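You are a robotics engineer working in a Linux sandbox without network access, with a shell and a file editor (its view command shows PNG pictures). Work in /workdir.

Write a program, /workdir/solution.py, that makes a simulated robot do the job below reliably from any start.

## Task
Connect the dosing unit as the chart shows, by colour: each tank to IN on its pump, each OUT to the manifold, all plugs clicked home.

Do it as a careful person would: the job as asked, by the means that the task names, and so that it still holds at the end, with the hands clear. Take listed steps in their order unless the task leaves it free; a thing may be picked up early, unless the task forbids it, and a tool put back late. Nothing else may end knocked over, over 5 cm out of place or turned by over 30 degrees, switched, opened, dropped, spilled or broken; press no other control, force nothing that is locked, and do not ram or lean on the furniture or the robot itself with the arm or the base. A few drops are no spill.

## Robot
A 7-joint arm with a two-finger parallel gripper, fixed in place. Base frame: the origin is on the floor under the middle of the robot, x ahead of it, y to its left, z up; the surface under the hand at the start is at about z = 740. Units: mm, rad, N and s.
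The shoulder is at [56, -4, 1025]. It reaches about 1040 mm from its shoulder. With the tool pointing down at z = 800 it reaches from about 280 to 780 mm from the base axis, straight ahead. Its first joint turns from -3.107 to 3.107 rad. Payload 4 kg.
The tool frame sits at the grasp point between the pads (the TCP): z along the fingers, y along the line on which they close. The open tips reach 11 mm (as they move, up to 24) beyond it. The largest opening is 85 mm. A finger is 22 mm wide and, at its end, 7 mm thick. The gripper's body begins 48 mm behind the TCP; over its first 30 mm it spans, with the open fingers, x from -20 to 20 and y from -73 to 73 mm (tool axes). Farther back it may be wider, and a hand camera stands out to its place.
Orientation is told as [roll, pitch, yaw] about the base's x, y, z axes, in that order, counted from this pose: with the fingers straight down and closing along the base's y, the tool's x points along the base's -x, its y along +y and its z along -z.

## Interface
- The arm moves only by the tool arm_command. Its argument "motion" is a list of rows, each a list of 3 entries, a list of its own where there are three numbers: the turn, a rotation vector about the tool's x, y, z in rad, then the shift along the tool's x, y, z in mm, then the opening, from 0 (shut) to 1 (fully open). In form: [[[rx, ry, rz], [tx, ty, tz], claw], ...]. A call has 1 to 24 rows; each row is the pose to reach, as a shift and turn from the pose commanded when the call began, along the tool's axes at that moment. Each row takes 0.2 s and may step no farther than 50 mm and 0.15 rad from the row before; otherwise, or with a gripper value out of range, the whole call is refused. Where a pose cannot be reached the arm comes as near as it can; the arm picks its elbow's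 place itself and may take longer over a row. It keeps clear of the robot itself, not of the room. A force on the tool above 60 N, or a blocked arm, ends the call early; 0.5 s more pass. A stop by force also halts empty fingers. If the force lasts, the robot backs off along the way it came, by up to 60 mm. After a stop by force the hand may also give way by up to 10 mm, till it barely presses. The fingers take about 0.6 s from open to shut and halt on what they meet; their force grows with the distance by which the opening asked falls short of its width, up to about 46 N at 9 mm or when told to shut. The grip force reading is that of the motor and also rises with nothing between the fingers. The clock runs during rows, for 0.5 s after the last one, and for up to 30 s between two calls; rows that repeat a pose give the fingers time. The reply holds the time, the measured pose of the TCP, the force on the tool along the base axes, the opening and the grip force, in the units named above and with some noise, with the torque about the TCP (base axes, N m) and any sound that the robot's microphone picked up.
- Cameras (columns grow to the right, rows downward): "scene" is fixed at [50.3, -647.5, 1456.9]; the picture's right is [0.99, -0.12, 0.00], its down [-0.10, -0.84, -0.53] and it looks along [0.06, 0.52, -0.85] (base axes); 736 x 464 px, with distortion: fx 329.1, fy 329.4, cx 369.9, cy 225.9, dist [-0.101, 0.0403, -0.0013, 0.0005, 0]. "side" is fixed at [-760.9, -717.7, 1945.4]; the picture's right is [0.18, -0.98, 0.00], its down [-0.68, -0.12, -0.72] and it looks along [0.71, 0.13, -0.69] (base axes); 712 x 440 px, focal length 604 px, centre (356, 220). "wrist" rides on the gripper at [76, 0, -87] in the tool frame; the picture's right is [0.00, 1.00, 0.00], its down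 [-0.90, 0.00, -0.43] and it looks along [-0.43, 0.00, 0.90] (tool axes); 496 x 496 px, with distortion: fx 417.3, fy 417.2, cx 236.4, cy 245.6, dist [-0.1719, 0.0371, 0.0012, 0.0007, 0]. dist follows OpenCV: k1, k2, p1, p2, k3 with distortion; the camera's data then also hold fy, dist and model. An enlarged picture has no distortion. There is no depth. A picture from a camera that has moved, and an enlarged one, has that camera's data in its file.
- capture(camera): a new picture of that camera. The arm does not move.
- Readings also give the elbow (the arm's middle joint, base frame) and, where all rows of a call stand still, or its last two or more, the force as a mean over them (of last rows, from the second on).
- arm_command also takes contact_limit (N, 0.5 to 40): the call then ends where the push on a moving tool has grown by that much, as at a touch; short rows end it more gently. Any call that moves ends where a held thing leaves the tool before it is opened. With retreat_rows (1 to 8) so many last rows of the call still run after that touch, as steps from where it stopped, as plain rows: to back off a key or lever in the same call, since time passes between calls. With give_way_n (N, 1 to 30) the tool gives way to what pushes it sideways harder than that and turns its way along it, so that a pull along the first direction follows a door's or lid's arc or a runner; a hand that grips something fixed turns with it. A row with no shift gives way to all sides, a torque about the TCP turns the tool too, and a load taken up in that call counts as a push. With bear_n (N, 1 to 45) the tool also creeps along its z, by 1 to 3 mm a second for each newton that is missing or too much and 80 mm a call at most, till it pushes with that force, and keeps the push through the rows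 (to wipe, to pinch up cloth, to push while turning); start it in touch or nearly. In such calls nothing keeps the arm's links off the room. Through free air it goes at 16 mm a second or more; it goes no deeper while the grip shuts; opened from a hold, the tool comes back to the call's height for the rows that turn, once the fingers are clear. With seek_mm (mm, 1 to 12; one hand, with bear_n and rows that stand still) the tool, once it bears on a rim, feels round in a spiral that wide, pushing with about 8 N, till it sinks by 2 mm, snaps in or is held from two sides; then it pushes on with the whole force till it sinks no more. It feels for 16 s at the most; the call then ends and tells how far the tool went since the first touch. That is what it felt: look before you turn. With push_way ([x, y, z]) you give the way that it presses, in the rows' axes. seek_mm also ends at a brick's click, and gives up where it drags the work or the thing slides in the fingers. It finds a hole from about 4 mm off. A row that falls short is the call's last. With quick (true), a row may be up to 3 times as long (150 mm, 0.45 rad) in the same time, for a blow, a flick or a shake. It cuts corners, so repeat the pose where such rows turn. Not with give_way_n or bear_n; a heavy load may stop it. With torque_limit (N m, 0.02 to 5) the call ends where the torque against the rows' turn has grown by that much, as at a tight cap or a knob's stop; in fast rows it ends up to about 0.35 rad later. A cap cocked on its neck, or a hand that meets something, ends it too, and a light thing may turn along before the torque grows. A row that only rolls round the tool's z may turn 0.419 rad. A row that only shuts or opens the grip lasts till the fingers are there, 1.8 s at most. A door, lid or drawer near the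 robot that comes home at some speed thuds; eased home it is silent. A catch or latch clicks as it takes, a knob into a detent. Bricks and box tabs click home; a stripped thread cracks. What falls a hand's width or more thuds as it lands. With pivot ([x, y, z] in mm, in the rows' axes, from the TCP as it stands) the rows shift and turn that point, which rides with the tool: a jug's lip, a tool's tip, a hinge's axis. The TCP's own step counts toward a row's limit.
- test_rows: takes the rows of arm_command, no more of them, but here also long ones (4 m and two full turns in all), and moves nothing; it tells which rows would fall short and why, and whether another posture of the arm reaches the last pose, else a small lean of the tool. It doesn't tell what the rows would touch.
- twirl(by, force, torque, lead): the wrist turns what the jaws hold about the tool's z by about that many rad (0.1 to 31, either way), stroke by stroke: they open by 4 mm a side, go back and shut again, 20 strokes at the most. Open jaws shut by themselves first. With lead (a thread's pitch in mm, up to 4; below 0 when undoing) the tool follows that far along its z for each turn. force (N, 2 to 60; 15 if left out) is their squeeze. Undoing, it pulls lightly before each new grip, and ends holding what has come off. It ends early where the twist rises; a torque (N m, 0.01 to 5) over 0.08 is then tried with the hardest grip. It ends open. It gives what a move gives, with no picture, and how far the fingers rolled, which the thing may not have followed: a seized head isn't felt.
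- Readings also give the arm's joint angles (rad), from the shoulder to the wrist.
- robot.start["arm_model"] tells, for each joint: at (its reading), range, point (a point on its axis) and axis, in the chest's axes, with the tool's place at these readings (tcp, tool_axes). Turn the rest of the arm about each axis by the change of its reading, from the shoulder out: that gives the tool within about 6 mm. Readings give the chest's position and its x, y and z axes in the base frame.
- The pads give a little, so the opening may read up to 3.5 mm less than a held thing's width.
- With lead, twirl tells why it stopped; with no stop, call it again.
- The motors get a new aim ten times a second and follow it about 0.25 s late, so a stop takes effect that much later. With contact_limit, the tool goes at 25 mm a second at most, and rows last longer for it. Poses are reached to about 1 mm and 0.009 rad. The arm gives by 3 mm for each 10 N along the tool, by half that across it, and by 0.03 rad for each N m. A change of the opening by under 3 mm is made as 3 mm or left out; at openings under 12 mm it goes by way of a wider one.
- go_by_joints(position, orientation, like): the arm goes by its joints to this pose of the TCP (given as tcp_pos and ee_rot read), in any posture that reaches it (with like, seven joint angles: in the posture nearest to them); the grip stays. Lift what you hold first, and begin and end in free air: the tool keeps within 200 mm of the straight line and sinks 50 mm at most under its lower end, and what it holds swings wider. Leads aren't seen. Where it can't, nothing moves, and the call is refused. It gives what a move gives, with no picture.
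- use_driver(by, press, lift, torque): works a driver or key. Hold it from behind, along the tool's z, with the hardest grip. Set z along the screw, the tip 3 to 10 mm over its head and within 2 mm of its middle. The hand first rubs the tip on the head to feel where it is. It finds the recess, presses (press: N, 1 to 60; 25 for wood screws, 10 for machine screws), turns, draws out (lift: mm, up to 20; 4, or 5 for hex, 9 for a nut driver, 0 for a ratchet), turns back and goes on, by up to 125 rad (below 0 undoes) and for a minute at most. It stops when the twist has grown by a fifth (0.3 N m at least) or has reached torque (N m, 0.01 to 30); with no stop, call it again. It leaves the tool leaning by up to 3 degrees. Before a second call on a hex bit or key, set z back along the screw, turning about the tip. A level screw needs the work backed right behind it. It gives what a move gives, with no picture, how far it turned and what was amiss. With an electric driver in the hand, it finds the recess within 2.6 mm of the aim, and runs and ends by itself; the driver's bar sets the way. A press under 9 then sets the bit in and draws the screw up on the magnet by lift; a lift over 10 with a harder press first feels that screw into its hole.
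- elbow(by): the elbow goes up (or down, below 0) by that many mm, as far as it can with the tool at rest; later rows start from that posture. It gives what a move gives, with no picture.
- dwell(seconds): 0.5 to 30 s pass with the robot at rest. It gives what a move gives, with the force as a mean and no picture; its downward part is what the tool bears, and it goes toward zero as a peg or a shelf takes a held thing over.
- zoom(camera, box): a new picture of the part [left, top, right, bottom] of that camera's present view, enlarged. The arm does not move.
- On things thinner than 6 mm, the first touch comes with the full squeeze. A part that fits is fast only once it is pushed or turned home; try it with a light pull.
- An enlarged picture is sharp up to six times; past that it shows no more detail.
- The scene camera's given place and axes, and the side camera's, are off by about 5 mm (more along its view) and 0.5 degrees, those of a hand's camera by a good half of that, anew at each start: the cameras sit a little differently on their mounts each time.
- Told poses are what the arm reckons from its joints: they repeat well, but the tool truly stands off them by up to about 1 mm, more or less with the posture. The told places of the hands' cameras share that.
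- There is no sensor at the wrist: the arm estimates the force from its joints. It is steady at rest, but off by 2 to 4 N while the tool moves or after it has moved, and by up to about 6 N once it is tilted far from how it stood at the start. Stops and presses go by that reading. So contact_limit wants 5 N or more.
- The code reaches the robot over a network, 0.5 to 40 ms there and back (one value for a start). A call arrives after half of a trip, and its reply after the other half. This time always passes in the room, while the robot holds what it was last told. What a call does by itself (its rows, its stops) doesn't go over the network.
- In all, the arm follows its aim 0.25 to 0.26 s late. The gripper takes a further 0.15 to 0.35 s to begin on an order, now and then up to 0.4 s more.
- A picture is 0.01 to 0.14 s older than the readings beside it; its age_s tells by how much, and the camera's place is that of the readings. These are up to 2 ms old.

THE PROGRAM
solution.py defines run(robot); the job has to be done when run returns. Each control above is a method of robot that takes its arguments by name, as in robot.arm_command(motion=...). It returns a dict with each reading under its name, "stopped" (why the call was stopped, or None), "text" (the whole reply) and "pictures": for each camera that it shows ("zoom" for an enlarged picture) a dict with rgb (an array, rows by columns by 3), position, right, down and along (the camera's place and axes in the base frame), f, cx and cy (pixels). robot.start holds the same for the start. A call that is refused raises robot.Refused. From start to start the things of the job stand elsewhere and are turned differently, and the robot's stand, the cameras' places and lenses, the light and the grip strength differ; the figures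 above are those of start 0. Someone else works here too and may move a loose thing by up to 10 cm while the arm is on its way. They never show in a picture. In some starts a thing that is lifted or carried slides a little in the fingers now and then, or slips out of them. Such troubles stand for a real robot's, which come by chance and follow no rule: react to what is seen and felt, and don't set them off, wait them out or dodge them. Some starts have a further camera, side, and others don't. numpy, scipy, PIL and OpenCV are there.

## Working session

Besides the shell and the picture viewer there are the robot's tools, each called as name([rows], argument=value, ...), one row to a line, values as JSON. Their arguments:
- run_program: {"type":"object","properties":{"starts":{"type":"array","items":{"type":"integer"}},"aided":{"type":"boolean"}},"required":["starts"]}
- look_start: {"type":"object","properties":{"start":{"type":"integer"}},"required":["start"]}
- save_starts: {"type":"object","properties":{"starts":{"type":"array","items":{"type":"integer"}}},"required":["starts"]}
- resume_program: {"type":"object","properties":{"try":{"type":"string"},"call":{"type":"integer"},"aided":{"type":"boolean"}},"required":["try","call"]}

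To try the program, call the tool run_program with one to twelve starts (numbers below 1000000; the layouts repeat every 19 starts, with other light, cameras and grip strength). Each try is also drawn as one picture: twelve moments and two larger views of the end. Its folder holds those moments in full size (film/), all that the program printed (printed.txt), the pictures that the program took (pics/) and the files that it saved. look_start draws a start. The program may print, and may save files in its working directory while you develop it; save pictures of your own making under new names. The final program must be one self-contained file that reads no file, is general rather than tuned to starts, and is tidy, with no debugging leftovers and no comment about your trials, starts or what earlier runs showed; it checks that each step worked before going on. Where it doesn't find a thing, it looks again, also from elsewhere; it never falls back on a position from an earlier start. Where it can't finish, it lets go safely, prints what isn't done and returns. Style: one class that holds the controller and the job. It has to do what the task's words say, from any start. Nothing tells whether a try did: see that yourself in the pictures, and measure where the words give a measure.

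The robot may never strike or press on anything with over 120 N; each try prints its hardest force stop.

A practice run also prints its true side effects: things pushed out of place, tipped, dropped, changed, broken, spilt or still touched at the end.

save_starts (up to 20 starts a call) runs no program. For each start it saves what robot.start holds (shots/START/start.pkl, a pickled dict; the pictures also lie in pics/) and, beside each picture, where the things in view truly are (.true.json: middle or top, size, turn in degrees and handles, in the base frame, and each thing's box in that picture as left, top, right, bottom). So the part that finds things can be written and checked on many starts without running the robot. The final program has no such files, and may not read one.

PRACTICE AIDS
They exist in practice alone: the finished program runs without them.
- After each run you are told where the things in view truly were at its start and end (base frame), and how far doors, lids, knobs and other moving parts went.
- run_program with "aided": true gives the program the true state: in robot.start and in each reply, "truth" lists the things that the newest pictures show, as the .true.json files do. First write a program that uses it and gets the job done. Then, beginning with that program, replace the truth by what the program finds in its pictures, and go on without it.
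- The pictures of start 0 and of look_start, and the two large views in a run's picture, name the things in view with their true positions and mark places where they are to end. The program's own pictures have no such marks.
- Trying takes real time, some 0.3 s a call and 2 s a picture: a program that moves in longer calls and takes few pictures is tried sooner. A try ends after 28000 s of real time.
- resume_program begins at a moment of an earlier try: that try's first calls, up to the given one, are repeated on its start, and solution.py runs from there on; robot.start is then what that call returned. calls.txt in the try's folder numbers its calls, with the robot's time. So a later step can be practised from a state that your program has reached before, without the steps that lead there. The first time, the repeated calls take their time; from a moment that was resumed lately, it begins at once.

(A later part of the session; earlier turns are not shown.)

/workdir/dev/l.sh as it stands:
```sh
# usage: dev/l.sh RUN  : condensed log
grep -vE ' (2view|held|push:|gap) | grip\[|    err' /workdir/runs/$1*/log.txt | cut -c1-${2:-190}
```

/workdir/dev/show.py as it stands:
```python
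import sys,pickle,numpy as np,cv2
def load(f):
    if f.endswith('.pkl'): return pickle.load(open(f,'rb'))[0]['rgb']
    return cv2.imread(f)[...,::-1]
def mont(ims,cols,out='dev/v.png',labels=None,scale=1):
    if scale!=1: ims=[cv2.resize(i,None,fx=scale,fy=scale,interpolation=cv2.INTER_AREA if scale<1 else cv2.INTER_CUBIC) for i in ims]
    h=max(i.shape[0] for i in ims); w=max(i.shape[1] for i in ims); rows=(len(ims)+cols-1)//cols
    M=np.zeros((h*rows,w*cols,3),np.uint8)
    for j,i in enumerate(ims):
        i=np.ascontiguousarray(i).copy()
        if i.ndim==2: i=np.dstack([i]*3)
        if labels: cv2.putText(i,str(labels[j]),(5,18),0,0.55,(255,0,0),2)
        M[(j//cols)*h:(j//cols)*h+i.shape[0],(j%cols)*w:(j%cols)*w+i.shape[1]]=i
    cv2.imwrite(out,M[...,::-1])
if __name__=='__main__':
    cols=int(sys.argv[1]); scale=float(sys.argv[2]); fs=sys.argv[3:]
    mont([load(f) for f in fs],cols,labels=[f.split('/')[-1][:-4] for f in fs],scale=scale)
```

View /workdir/dev/v.png

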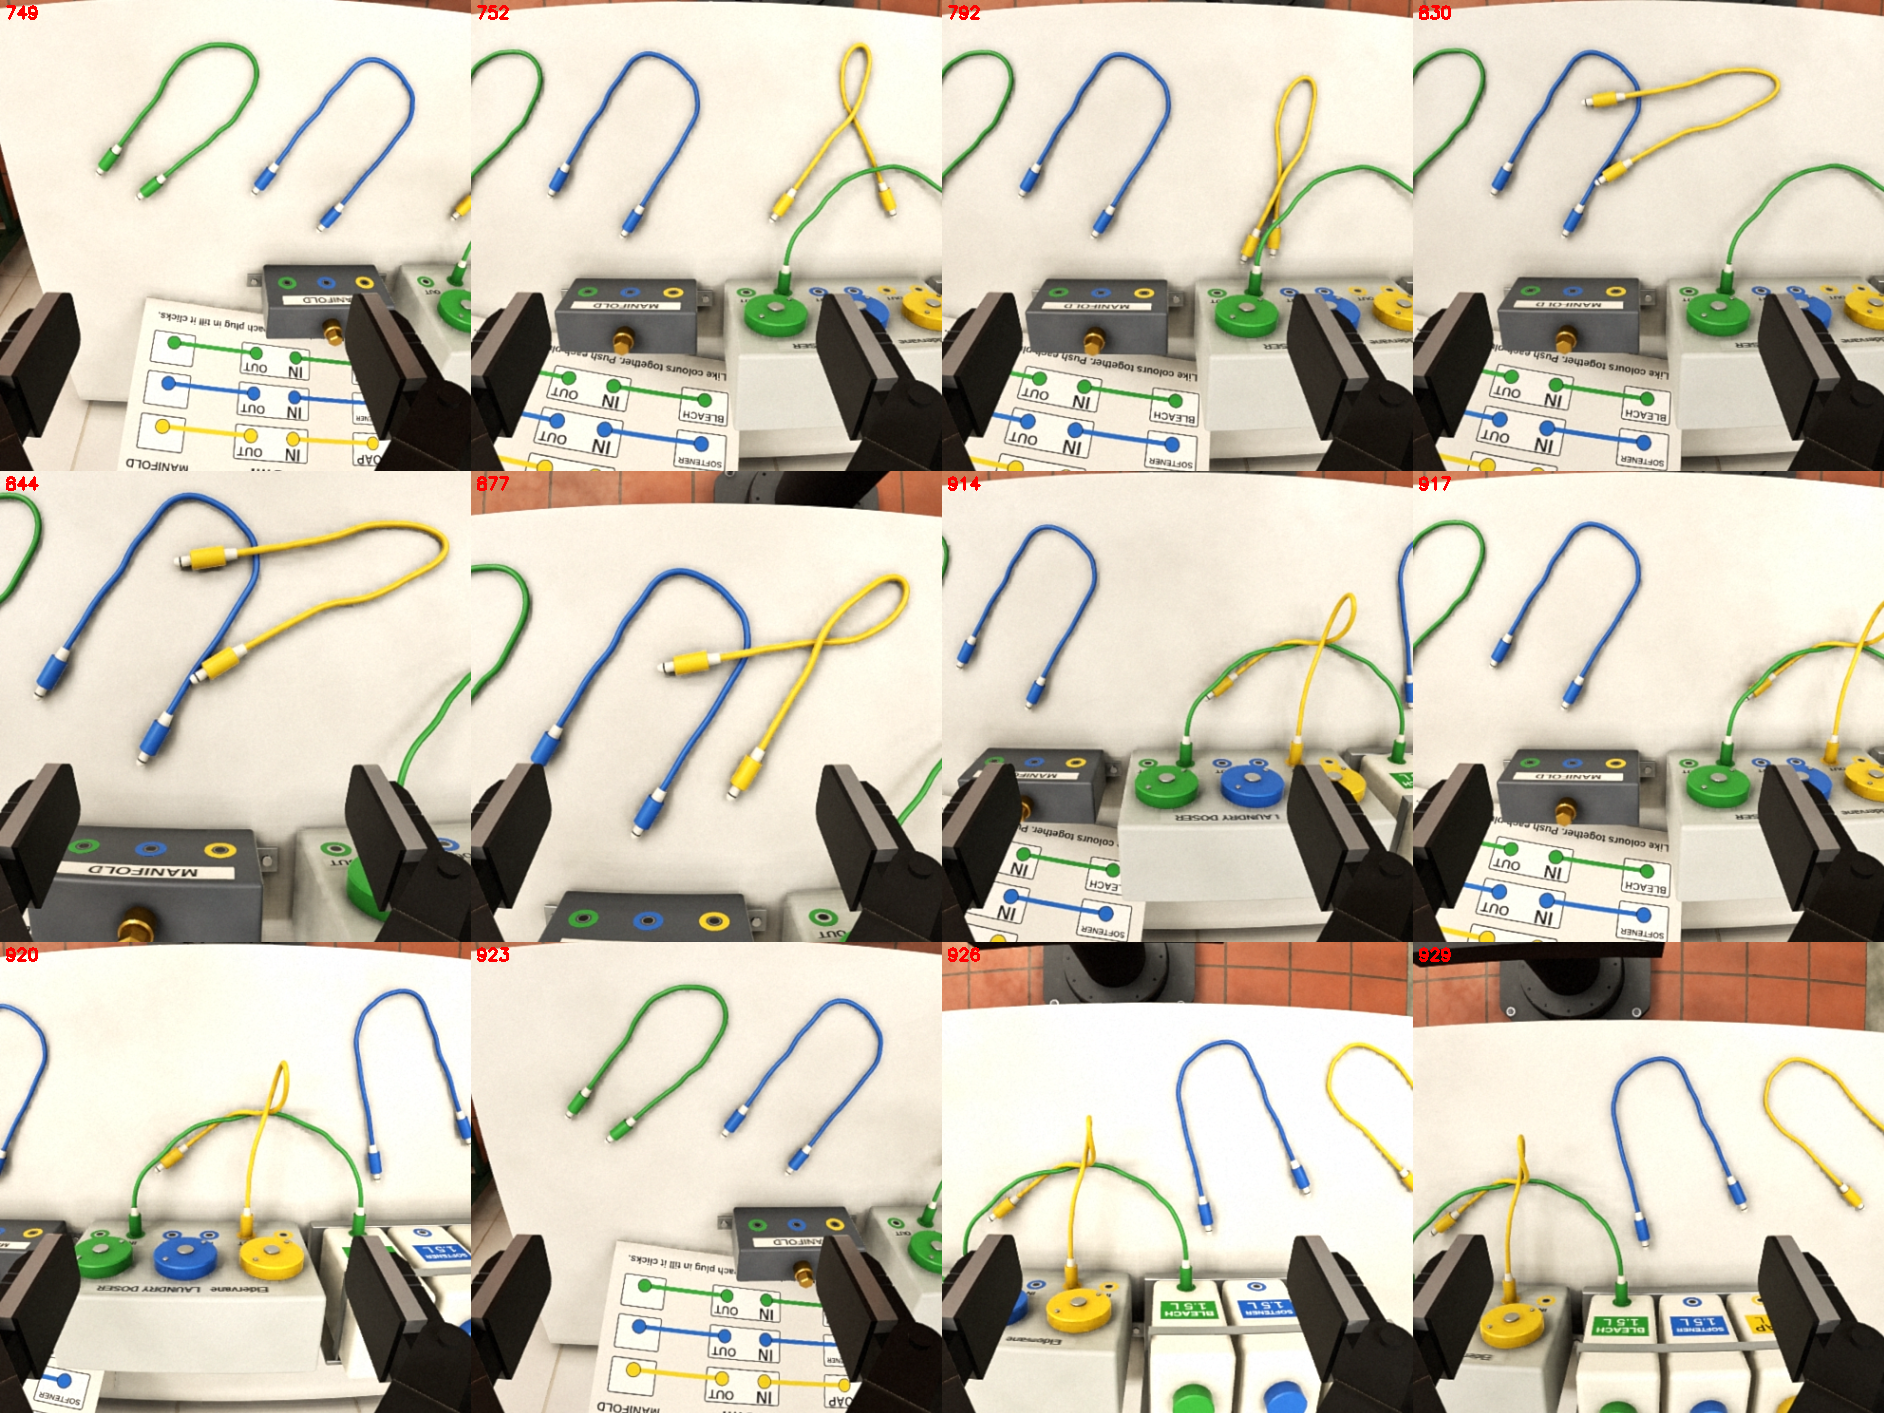

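```bash
cd /workdir; sh dev/l.sh 035_start108 170 | cut -c1-260 | head -50; for r in runs/035_* runs/032_*; do echo $r $(grep -c " berth " $r/log.txt) berths $(grep -c " plug_spots " $r/log.txt) drags $(grep -c "Trying" $r/log.txt) tries $(grep -c thud $r/log.txt) thuds $(tail -1 $r/log.txt); done
```

```text
#10 t10 calibrate 
    #55 survey 6p: b-27/61 b58/88 y145/195 y221/157 g342/177* y349/145 y453/188 g461/139* g557/185 g627/164 b794/175 b870/170
#56 t94 berth b[794, 176, 8]/-2°>870 s0.93 link green OUT
    to g[808, 95, 8]/-24° s-4.85
    #95 survey 6p: b-27/60 b58/87 y144/195 y221/156 g341/176* y349/144 y452/188 g461/138* g558/184 g627/164 b866/138 b908/148
#96 t214 berth g[558, 185, 8]/17°>627 s0.88 link green OUT
    to g[828, 95, 8]/-24° s-9.79
    #136 survey 6p: b-27/61 b58/88 y145/195 y221/157 g342/177* y349/144 y452/188 g461/139* b866/137* b901/151* g923/161 g944/171
#137 t309 berth b[59, 89, 8]/-18°>-27 s0.85 link blue OUT
    to b[682, 85, 8]/-34° s-1.88
    #174 survey 3p: y145/195 y222/156 g341/175* y349/144 y453/188 g461/139* b658/84 b750/139 b866/137* b902/151* g923/161 g945/171
#175 t398 berth y[350, 144, 8]/-13°>453 s0.91 link yellow OUT
    to y[486, 60, 8]/-34° s-4.38
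    #221 survey 7p: g343/179* y465/42 g497/153* y506/87 b658/84 b751/139 b866/137* b901/151* g925/161 g945/171
#222 t546 berth y[466, 42, 8]/-20°>506 s0.76 link yellow IN
    to y[-64, 95, 8]/24° s-0.23
    #258 survey 4p: y-201/199 y-128/130 g343/179* y459/37 y465/59 g496/153* b658/84 b750/139 b867/138* b902/151* g924/161 g945/172
#259 t646 berth g[924, 162, 8]/-73°>945 s0.65 link green IN
    to g[268, 70, 8]/15° s-1.52
    #296 survey 4p: y-200/199 y-128/130 g109/142 g242/76 g343/179* y458/38 y464/58 g497/153* b658/84 b751/139 b862/136 b884/140
#297 t746 berth b[862, 137, 8]/-45°>884 s0.74 link blue IN
    to b[112, 95, 8]/35° s-4.48
    #335 survey 4p: y-201/199 y-128/130 b77/125 g108/141* b160/74 g242/76* g342/179* y459/37 y465/59 g497/154* b658/84 b751/139
#336 t848 berth g[343, 180, 8]/24°>497 s0.90 link green OUT
    to g[828, 95, 8]/-24° s-5.19
    #377 survey 5p: y-200/199 y-128/131 b77/124 g109/141* b160/74 g242/76* y458/35 y468/56 b658/84 b750/139 g895/127 g946/166
#378 t942 berth b[78, 125, 8]/23°>160 s0.93 link blue IN
    to b[112, 95, 8]/35° s-3.14
    #416 survey 5p: y-200/199 y-128/130 b33/156 g109/141* b150/77 g242/76* y458/36 y469/56 b658/84 b750/139 g896/127 g946/165
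#417 t1046 berth b[34, 156, 8]/41°>150 s0.95 link blue IN
    to b[122, 95, 8]/35° s-3.76
    #453 survey 5p: y-200/199 y-128/130 b53/146 g110/142* b175/75 g243/76* y457/35 y468/56 b658/84 b750/139 g895/127 g946/165
#454 t1149 berth b[53, 147, 8]/35°>175 s0.95 link blue IN
    to b[102, 105, 8]/45° s-4.38
    #490 survey 5p: y-201/199 y-128/130 b43/167 g109/141* b156/73 g243/76* y457/35 y468/55 b658/84 b750/139 g896/127 g947/165
#491 t1251 berth y[469, 56, 8]/-14°>457 s0.66 link yellow OUT
    to y[496, 70, 8]/-34° s-1.64
    #527 survey 5p: y-201/199 y-128/130 b42/166 g109/141* b156/73 g243/76* y355/45 y381/59 b658/84 b750/139 g896/127 g947/165
#528 t1345 berth y[382, 59, 8]/17°>355 s0.94 link yellow OUT
    to y[496, 70, 8]/-34° s-1.64
    #565 survey 5p: y-200/199 y-128/130 b43/167 g108/141* b156/73 g243/76* y358/45 y387/58 b658/84 b751/139 g896/127 g946/165
    #568 inspect g[242, 75, 8]/26°>108 s0.96 crowd 0 crossed 0
#569 t1460 connect g[242, 75, 8]/26°>108 s0.96 green IN
    #606 survey 1p: b58/174 b157/70 g196/134S y358/45* y387/58*
    #609 inspect g[195, 134, 8]/62°>S s0.95 crowd 326 crossed 80
#610 t1534 plug_spots g[195, 134, 8]/62°>S s0.95 link green IN green tank
    spots g[306, 80, 8]/29° s-1.89 g[306, 90, 8]/59° s-2.33
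    #630 survey 1p: b106/179 b144/62 g299/82S y364/50* y384/63*
    #633 inspect g[299, 82, 8]/34°>S s0.97 crowd 0 crossed 0
#634 t1590 connect g[299, 82, 8]/34°>S s0.97 green tank
runs/035_start100 7 berths 1 drags 0 tries 0 thuds END t1701 cpu 128 filled 12 home 12
runs/035_start101 8 berths 3 drags 0 tries 0 thuds END t2115 cpu 179 filled 12 home 12
runs/035_start102 5 berths 0 drags 0 tries 0 thuds END t1392 cpu 105 filled 12 home 12
runs/035_start103 7 berths 1 drags 0 tries 0 thuds END t1834 cpu 122 filled 12 home 12
runs/035_start104 8 berths 2 drags 0 tries 0 thuds END t2089 cpu 152 filled 12 home 12
runs/035_start105 7 berths 1 drags 0 tries 0 thuds END t1668 cpu 150 filled 12 home 12
runs/035_start106 6 berths 5 drags 0 tries 0 thuds END t1960 cpu 127 filled 12 home 12
runs/035_start107 4 berths 2 drags 1 tries 0 thuds END t1575 cpu 106 filled 12 home 12
runs/035_start108 16 berths 13 drags 10 tries 0 thuds END t2864 cpu 359 filled 3 home 3
runs/035_start109 12 berths 6 drags 0 tries 0 thuds END t2654 cpu 192 filled 12 home 12
runs/035_start98 6 berths 4 drags 0 tries 0 thuds END t1852 cpu 154 filled 12 home 12
runs/035_start99 6 berths 0 drags 0 tries 0 thuds END t1746 cpu 171 filled 12 home 12
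runs/032_start86 7 berths 3 drags 0 tries 0 thuds END t1836 cpu 219 filled 12 home 12
runs/032_start87 7 berths 5 drags 0 tries 0 thuds END t2129 cpu 172 filled 12 home 12
runs/032_start88 4 berths 1 drags 0 tries 0 thuds END t1537 cpu 128 filled 12 home 12
runs/032_start89 11 berths 5 drags 0 tries 0 thuds END t2488 cpu 215 filled 12 home 12
runs/032_start90 7 berths 2 drags 0 tries 0 thuds END t1988 cpu 194 filled 12 home 12
runs/032_start91 4 berths 4 drags 1 tries 0 thuds END t1675 cpu 144 filled 12 home 12
runs/032_start92 7 berths 4 drags 0 tries 0 thuds END t2116 cpu 249 filled 12 home 12
runs/032_start93 13 berths 22 drags 15 tries 1 thuds END t3901 cpu 368 filled 12 home 12
runs/032_start94 4 berths 1 drags 1 tries 0 thuds END t1374 cpu 109 filled 12 home 12
runs/032_start95 6 berths 1 drags 0 tries 0 thuds END t1669 cpu 159 filled 12 home 12
runs/032_start96 11 berths 9 drags 3 tries 1 thuds END t2969 cpu 246 filled 12 home 11
runs/032_start97 6 berths 3 drags 0 tries 0 thuds END t1990 cpu 244 filled 12 home 12
```

```bash
cd /workdir; python3 dev/m.py 035_start108 3 0 600
```

```text
(no output)
```

View /workdir/dev/v.png

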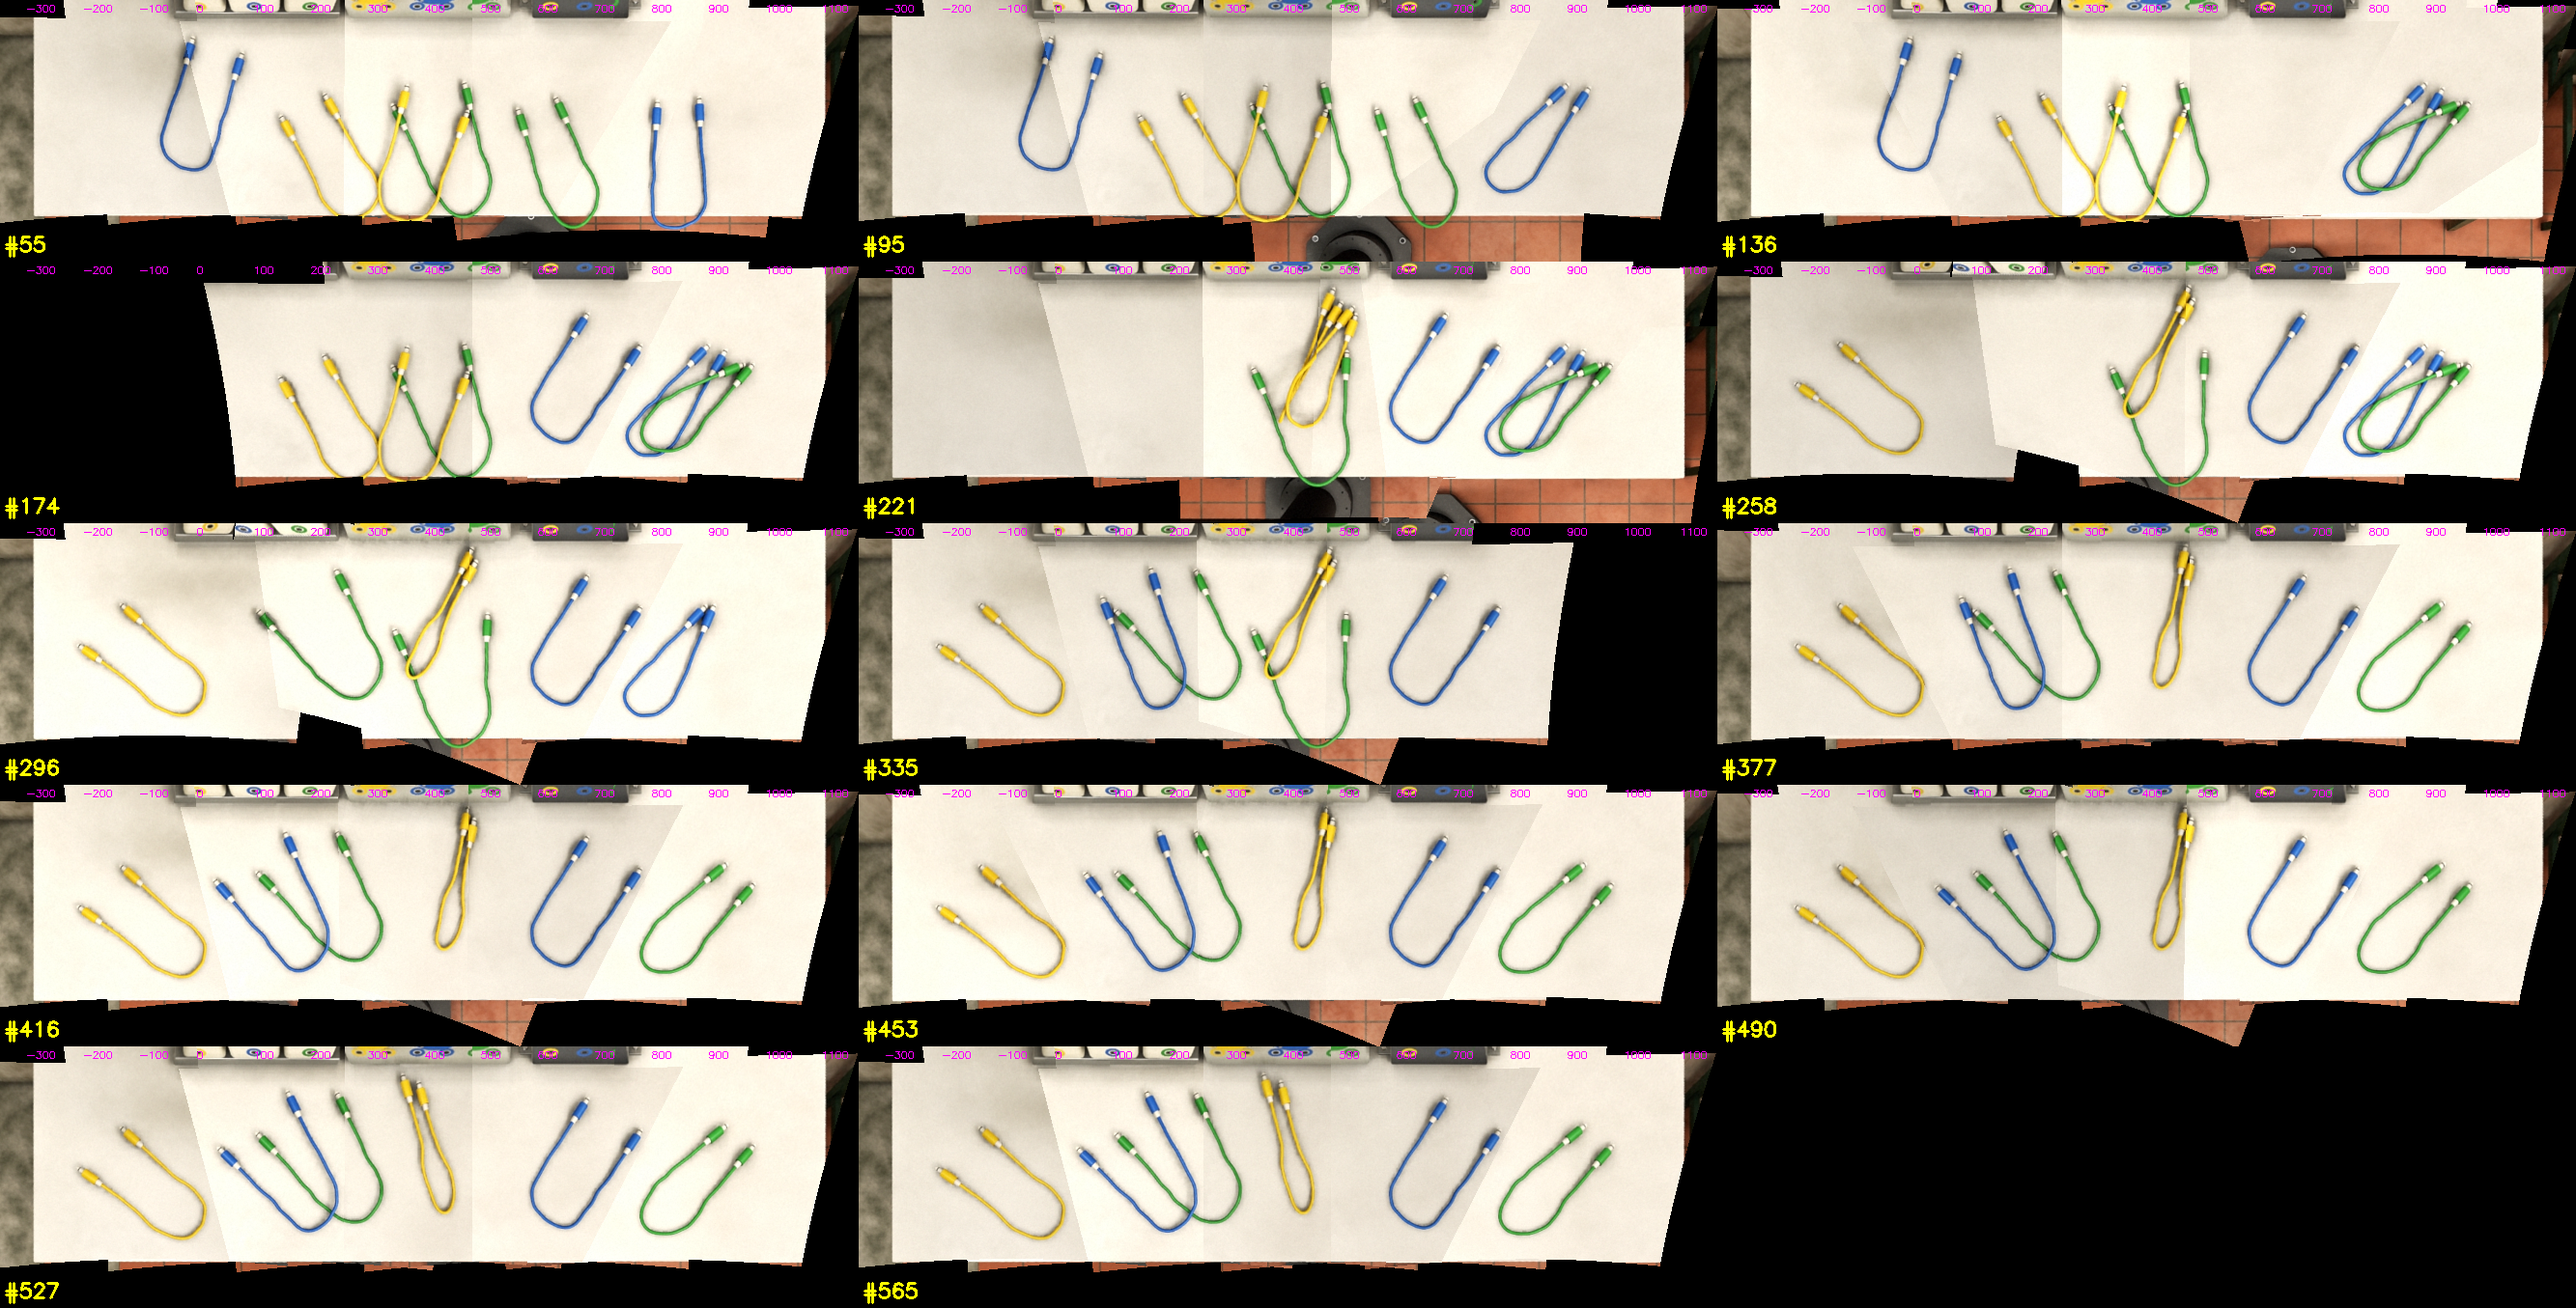

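```bash
cd /workdir; cat dev/z_dbg.py; cat dev/off.py; sed -n 175,200p runs/035_start108/calls.txt | cut -c1-220; sed -n 1,14p runs/035_start108/log.txt | cut -c1-250
```

```text
# ---- DEV HARNESS
import pickle as _pk, time as _tm
import builtins as _bi
_logf = open('log.txt', 'w')
def print(*a, **k):
    _bi.print(*a, file=_logf, flush=True)
np.set_printoptions(precision=1, suppress=True, linewidth=200)
def _d(job, v):
    if isinstance(v, Plug):
        m = v.mate
        return '%s%s/%d°%s' % (COLOURS[v.colour][0], job.to_unit(v.centre).round().astype(int).tolist(), np.degrees(wrap(v.yaw - job.facing)),
            '' if m is None else ('>S' if isinstance(m, Socket) else '>%d' % job.to_unit(m.centre)[0])) + ' s%.2f' % v.score
    if isinstance(v, Socket): return str(v)
    if isinstance(v, Link): return 'link ' + str(v.inner)
    if isinstance(v, list) and v and isinstance(v[0], Plug) and v[0].score <= 0: return 'to ' + _d(job, v[0])
    if isinstance(v, Grip): return 'grip%s w%d lean%d' % (job.to_unit(v.place).round().astype(int).tolist(), v.width, np.degrees(np.arcsin(-v.axes[2, 0])))
    if isinstance(v, float): return '%.2f' % v
    return None
class _Rob:
    def __init__(s, r): s.r = r; s.start = r.start; s.Refused = r.Refused; s.n = 0; s.t = 0; s.last = r.start
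    def __getattr__(s, k):
        f = getattr(s.r, k)
        def g(**kw):
            try: rep = f(**kw)
            except s.Refused as e:
                print('   #%d REFUSED %s %s from %s %s to %s %s' % (s.n, k, str(e)[:60], s.last['tcp_pos'], s.last['joint angles'], np.round(kw.get('position', 0)), [round(x, 2) for x in kw.get('like', [])])); raise
            s.n += 1; s.t = rep.get('clock', s.t)
            if 'tcp_pos' in rep: s.last = rep
            st = rep.get('stopped')
            if rep.get('heard') not in (None, '', 'snap') or (st and 'contact_limit' not in kw and 'seek_mm' not in kw): print('   #%d %s heard=%s stopped=%s F=%s' % (s.n, k, rep.get('heard'), st and st[:70], rep.get('force')))
            return rep
        return g
def _wrap(name, post=None, pre=True):
    f = getattr(DosingJob, name)
    def g(job, *a, **k):
        if pre: print('#%d t%.0f %s %s' % (job.robot.n + 1, job.robot.t, name, ' '.join(x for x in (_d(job, v) for v in a) if x)))
        r = f(job, *a, **k)
        if post: post(job, a, r)
        return r
    setattr(DosingJob, name, g)
def _state(job):
    d = {k: v for k, v in job.__dict__.items() if not callable(v) and k not in ('robot', 'sockets', 'state', 'doubtful', 'links')}
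    d['last_joints'] = job.joints()
    d['sockets'] = [(s.colour, s.role, s.place, s.filled) for s in job.sockets]
    return d
def _save(job, *_): _pk.dump(_state(job), open('job_%04d.pkl' % job.robot.n, 'wb'))
def _sv(job, a, r):
    print('    #%d survey %dp: %s' % (job.robot.n, len(r[1]), ' '.join('%s%d/%d%s' % (COLOURS[p.colour][0], *job.to_unit(p.centre)[:2], ('?' if p.score == 0 else '') + ('S' if isinstance(p.mate, Socket) else '*' if p.covered is not None and len(p.covered) else '')) for p in sorted(r[0], key=lambda p: job.to_unit(p.centre)[0])))); _save(job)
def _mh(job, a, r):
    if r is None: return print('    #%d held NONE' % job.robot.n)
    job._held = r; c0, a0 = a[0]; c, ax = r; top = np.cross(a0, [0, 1, 0]); d = c - c0
    print('    #%d held d(along,top,side)=%.1f %.1f %.1f pitch %.1f yaw %.1f w=%.1f' % (job.robot.n, d @ a0, d @ top, d[1], np.degrees(ax @ top), np.degrees(ax[1]), job.state['grip_width']))
_f_push, _f_drive = DosingJob.push, DosingJob.drive
def _push(job, nose, home):
    job._push = nose, home, np.array(job.state['force']), []
    try: return _f_push(job, nose, home)
    finally: print('    #%d push: %s' % (job.robot.n, ' | '.join(job._push[3])))
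def _drive(job, poses):
    try: _f_drive(job, poses)
    finally:
        nose, home, z, rec = job._push; p, R = job.pose(); d = (p + R @ nose - home[0] - home[1] @ nose) @ job.unit_axes; f = (job.state['force'] - z) @ job.unit_axes
        rec.append('%.1f F%.0f%s' % (d[1], f[1], ' ' + job.state['heard'] if job.state.get('heard') else ''))
DosingJob.push, DosingJob.drive = _push, _drive
_wrap('calibrate', lambda j, a, r: (print('    err', j.camera_error * [1, 1, 1, 1000, 1000, 1000], 'bench %.1f dist %.0f facing %.0f' % (j.bench, j.origin @ j.inward[:2], np.degrees(j.facing))), _save(j)))
_wrap('survey', _sv, False); _wrap('connect'); _wrap('berth'); _wrap('berth_spots', lambda j, a, r: print('    to', *[_d(j, s) for s in r[:1]]), False)
_wrap('plug_spots', lambda j, a, r: print('    spots', *[_d(j, s) for s in r[:2]]))
_wrap('inspect', lambda j, a, r: print('    #%d inspect %s crowd %.0f crossed %.0f' % (j.robot.n, _d(j, r[0]), j.crowding(j.plug_grip(r[0]), r[0].colour, r[2], r[1]), j.crossed_at(r[0], r[2]))), False)
_wrap('press_home'); _wrap('reseat'); _wrap('put_down')
_wrap('take_hold', lambda j, a, r: print('    #%d %s dz %.1f width %.1f' % (j.robot.n, _d(j, a[0]), j.pose()[0][2] - a[0].place[2], j.state['grip_width'])), False)
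_wrap('fit_plug', lambda j, a, r: len(a[1]) > 1 and print('    #%d 2view %s moved %s pitch %.0f' % (j.robot.n, _d(j, r), j.to_unit(r.centre) - j.to_unit(a[0].centre), np.degrees(r.axis[2]))), False)
_wrap('measure_held', _mh, False);
_wrap('seat_gap', lambda j, a, r: print('    #%d gap %s %s' % (j.robot.n, a[0], r if r is None else round(r, 1))), False)
def run(robot):
    job = DosingJob(_Rob(robot))
    try:
        job.run()
    except SystemExit: pass
    finally:
        for p in (print, _bi.print): p('END t%.0f cpu %.0f filled %d home %d' % (job.robot.t, _tm.process_time(), sum(s.filled for s in job.sockets), sum(s.home for s in job.sockets)))
import sys,json,glob,pickle,os,re; sys.path.insert(0,'/workdir/dev'); sys.path.insert(0,'/workdir')
import numpy as np, cv2
from show import mont
import types
S=types.ModuleType('S'); sys.modules['S']=S
exec(compile(''.join(open(f).read() for f in sorted(glob.glob('/workdir/src/*.py'))),'solution.py','exec'),S.__dict__)
np.set_printoptions(precision=2, suppress=True, linewidth=170)
class Fake:
    def __init__(s,start): s.start=start
def loadpic(f):
    d=json.load(open(f[:-4]+'.json')); d={k:(np.array(v) if isinstance(v,list) else v) for k,v in d.items()}
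    d['rgb']=cv2.imread(f)[...,::-1].copy(); d['name']=os.path.basename(f); return d
def pics(run,kind=''):
    fs=[f for f in glob.glob(run+'/pics/*.png') if ('wrist' in f or 'zoom' in f) and '/000_' not in f and kind in f]
    return sorted(fs,key=lambda f:int(os.path.basename(f).split('_')[0]))
def load(run,call=0):
    """job as saved at the last dump at or before call (first dump if none)"""
    n=int(re.search(r'start(\d+)',run).group(1))
    st=pickle.load(open(f'/workdir/shots/{n%19}/start.pkl','rb'))
    st['pictures']['wrist']=loadpic(run+'/pics/000_wrist.png')
    job=S.DosingJob(Fake(st))
    ds=sorted(glob.glob(run+'/job*.pkl')); ok=[f for f in ds if f.endswith('job.pkl') or int(f[-8:-4])<=call] or ds[:1]
    if ok:
        d=pickle.load(open(ok[-1],'rb')); socks=d.pop('sockets'); job.__dict__.update(d)
        job.sockets=[S.Socket(**s) if isinstance(s,dict) else S.Socket(*s) for s in socks]; job.links=[]
        for i,s in enumerate(job.sockets): s.partner=job.sockets[i^1]
        job.plan_links()
    return job,pics(run)
def bycall(run):
    """call number -> picture file"""
    cs=[int(l.split()[0]) for l in open(run+'/calls.txt') if l.split()[-1] in('capture','zoom')]
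    ps=pics(run)
    return dict(zip(cs[len(cs)-len(ps):] if len(ps)<len(cs) else cs,ps))
def toolpose(job,p):
    A=np.column_stack([job.camera_axes[k] for k in('right','down','along')])
    return A
def truth(run):
    n=int(re.search(r'start(\d+)',run).group(1))
    return json.load(open(f'/workdir/shots/{n%19}/pics/000_side.true.json'))['things']
175 403.1 s go_by_joints
176 403.8 s arm_command
177 403.8 s capture
178 405.9 s arm_command
179 406.9 s go_by_joints
180 422.7 s go_by_joints
181 424.9 s go_by_joints
182 425.6 s arm_command
183 427.7 s arm_command
184 430.3 s arm_command
185 431.0 s arm_command
186 432.3 s arm_command
187 436.9 s arm_command
188 448.3 s arm_command
189 449.9 s go_by_joints
190 452.0 s go_by_joints
191 455.5 s dwell
192 457.0 s go_by_joints
193 459.0 s go_by_joints
194 460.8 s go_by_joints
195 462.4 s go_by_joints
196 463.5 s go_by_joints
197 465.7 s arm_command
198 466.8 s arm_command
199 468.1 s arm_command
200 469.2 s arm_command
#10 t10 calibrate 
    err [ 3.8  0.8  0.1 -0.4  3.9 -3.2] bench 740.4 dist 610 facing 0
    #55 survey 6p: b-27/61 b58/88 y145/195 y221/157 g342/177* y349/145 y453/188 g461/139* g557/185 g627/164 b794/175 b870/170
#56 t94 berth b[794, 176, 8]/-2°>870 s0.93 link green OUT
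    to g[808, 95, 8]/-24° s-4.85
    #65 grip[879, 330, 25] w6 lean0 dz 0.4 width 5.3
    #95 survey 6p: b-27/60 b58/87 y144/195 y221/156 g341/176* y349/144 y452/188 g461/138* g558/184 g627/164 b866/138 b908/148
#96 t214 berth g[558, 185, 8]/17°>627 s0.88 link green OUT
    to g[828, 95, 8]/-24° s-9.79
    #105 grip[688, 331, 25] w6 lean0 dz 0.7 width 5.3
    #136 survey 6p: b-27/61 b58/88 y145/195 y221/157 g342/177* y349/144 y452/188 g461/139* b866/137* b901/151* g923/161 g944/171
#137 t309 berth b[59, 89, 8]/-18°>-27 s0.85 link blue OUT
    to b[682, 85, 8]/-34° s-1.88
    #148 grip[-40, 264, 25] w6 lean0 dz 0.2 width 5.3
```

```bash
cd /workdir; cat dev/t18.py; sed -n 1,60p src/c_unit.py
```

```text
# offline: replay the choice of a drag:  RUN inspect_call survey_call...
import sys; sys.path.insert(0,'/workdir/dev')
from off import *
run=glob.glob('/workdir/runs/'+sys.argv[1]+'*')[0]; call=int(sys.argv[2]); job,_=load(run,call); bc=bycall(run)
job.state=dict(job.state); job.state['joint angles']=job.last_joints
ps=[job.develop(loadpic(bc[int(c)])) for c in sys.argv[3:]]; pic=job.develop(loadpic(bc[call]))
it=iter(ps)
def ld(*a,**k):
    try: return next(it)
    except StopIteration: raise S.Trouble('x')
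job.look_down=ld
link=[l for l in job.links if l.ends_in==1][0]; filled=link.inner if link.inner.filled else link.outer
plugs,pp=job.survey(lambda seen: any(p.mate is filled for p in seen), filled.place)
plug=next(p for p in plugs if p.mate is filled); job.look_down=lambda *a,**k: pic; job.setbacks+=[plug.centre]
plug,others,picture=job.inspect(plug); job.setbacks.pop()
U=lambda p: job.to_unit(p).round().astype(int).tolist()
print('plug',U(plug.centre),'crossed',job.crossed_at(plug,picture,30),'bend',np.degrees(S.bend(plug.hose)))
socket=filled.partner
spots=job.plug_spots(plug,link,socket,pp+[picture],job.crossed_at(plug,picture)>=25); print([(U(s.centre),int(np.degrees(S.wrap(s.yaw-job.facing))),round(s.score,1)) for s in spots])
opts=sorted(job.drags(plug,link.side if socket is link.inner else -link.side,spots,others,picture),key=lambda o:o[0]); print(len(opts),'options')
last=None
for cost,point,grip,poses in opts:
    if last is point: continue
    last=point
    print('%.1f'%cost,U(point),*[str(U(p))+'%d'%np.degrees(S.wrap(np.arctan2(-r[0,1],r[1,1])-job.facing)) for p,r in poses])
for cost,point,grip,poses in opts[:80]:
    drop, axes = poses[-1]
    poses = [(grip.place + S.APPROACH_HEIGHT * S.UP, grip.axes), *poses[:-1], (drop + 15 * S.UP, axes)]
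    hf=job.hand_fits(drop, axes, grip.opening); f=job.plan(poses,pull=0.05)
    print('%.1f'%cost,U(point),'fits',hf,'plan',bool(f),f and all(job.hand_fits(*pose, grip.opening) for pose, _ in f[2]))
    # ------------------------------------------------------------------ pictures

    def read_camera(self):
        """Takes the camera's mounting and its white balance from the first picture."""
        picture = self.state["pictures"]["wrist"]
        place, axes = self.pose()
        self.mount = axes.T @ (picture["position"] - place)
        self.camera_axes = {name: axes.T @ picture[name] for name in ("right", "down", "along")}
        self.lens = {name: picture[name] for name in ("f", "fy", "cx", "cy", "dist") if name in picture}
        self.picture_size = np.array(picture["rgb"].shape[1::-1])
        pixels = picture["rgb"].reshape(-1, 3).astype(np.float32)
        pale = pixels[(pixels.min(1) > 0.72 * pixels.max(1)) & (pixels.max(1) > 130)]
        white = np.median(pale, axis=0) if len(pale) > 2000 else np.ones(3, np.float32)
        self.white_gain = white.mean() / white / 255

    def look(self, box=None):
        """A wrist picture, or an enlarged part, with a map of how strong each hose colour is."""
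        if box is None:
            picture = dict(self.robot.capture(camera="wrist")["pictures"]["wrist"])
        else:
            picture = dict(self.robot.zoom(camera="wrist", box=box)["pictures"]["zoom"])
        return self.develop(picture)

    def develop(self, picture):
        balanced = (picture["rgb"] * self.white_gain).astype(np.float32)
        hue, saturation, value = cv2.split(cv2.cvtColor(balanced, cv2.COLOR_RGB2HSV))
        off = np.abs((hue - HUES[:, None, None] + 180) % 360 - 180)
        picture["tint"] = (np.clip((HUE_WIDTHS[:, None, None] - off) / 6, 0, 1)
                           * np.clip((saturation - 0.15) / (SATURATIONS[:, None, None] - 0.15), 0, 1)
                           * np.clip((value - 0.08) / 0.07, 0, 1)).astype(np.float32)
        picture["any"] = picture["tint"].max(0)
        return picture

    def camera(self, picture, error=None):
        """Place and axes (right, down, along) of a picture's camera, with its error undone."""
        error = self.camera_error if error is None else error
        axes = np.column_stack([picture["right"], picture["down"], picture["along"]])
        return picture["position"] + axes @ error[:3], axes @ cv2.Rodrigues(error[3:])[0]

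    def project(self, picture, points, error=None):
        """Pixels of base frame points."""
        place, axes = self.camera(picture, error)
        local = (points - place) @ axes
        depth = np.maximum(local[..., 2], 1.0)
        x, y = np.clip(local[..., 0] / depth, -2, 2), np.clip(local[..., 1] / depth, -2, 2)
        k1, k2, p1, p2, k3 = picture.get("dist", np.zeros(5))
        r2 = x * x + y * y
        gain = 1 + r2 * (k1 + r2 * (k2 + r2 * k3))
        x, y = (x * gain + 2 * p1 * x * y + p2 * (r2 + 2 * x * x),
                y * gain + p1 * (r2 + 2 * y * y) + 2 * p2 * x * y)
        return np.stack([picture["cx"] + picture["f"] * x,
                         picture["cy"] + picture.get("fy", picture["f"]) * y], -1)

    def unproject(self, picture, pixel, height):
        """The point at a height that a pixel shows."""
        matrix = np.array([[picture["f"], 0, picture["cx"]],
                           [0, picture.get("fy", picture["f"]), picture["cy"]], [0, 0, 1]])
        flat = cv2.undistortPoints(np.array([[pixel]], float), matrix,
                                   np.array(picture.get("dist", np.zeros(5)), float))[0, 0]
        place, axes = self.camera(picture)
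```

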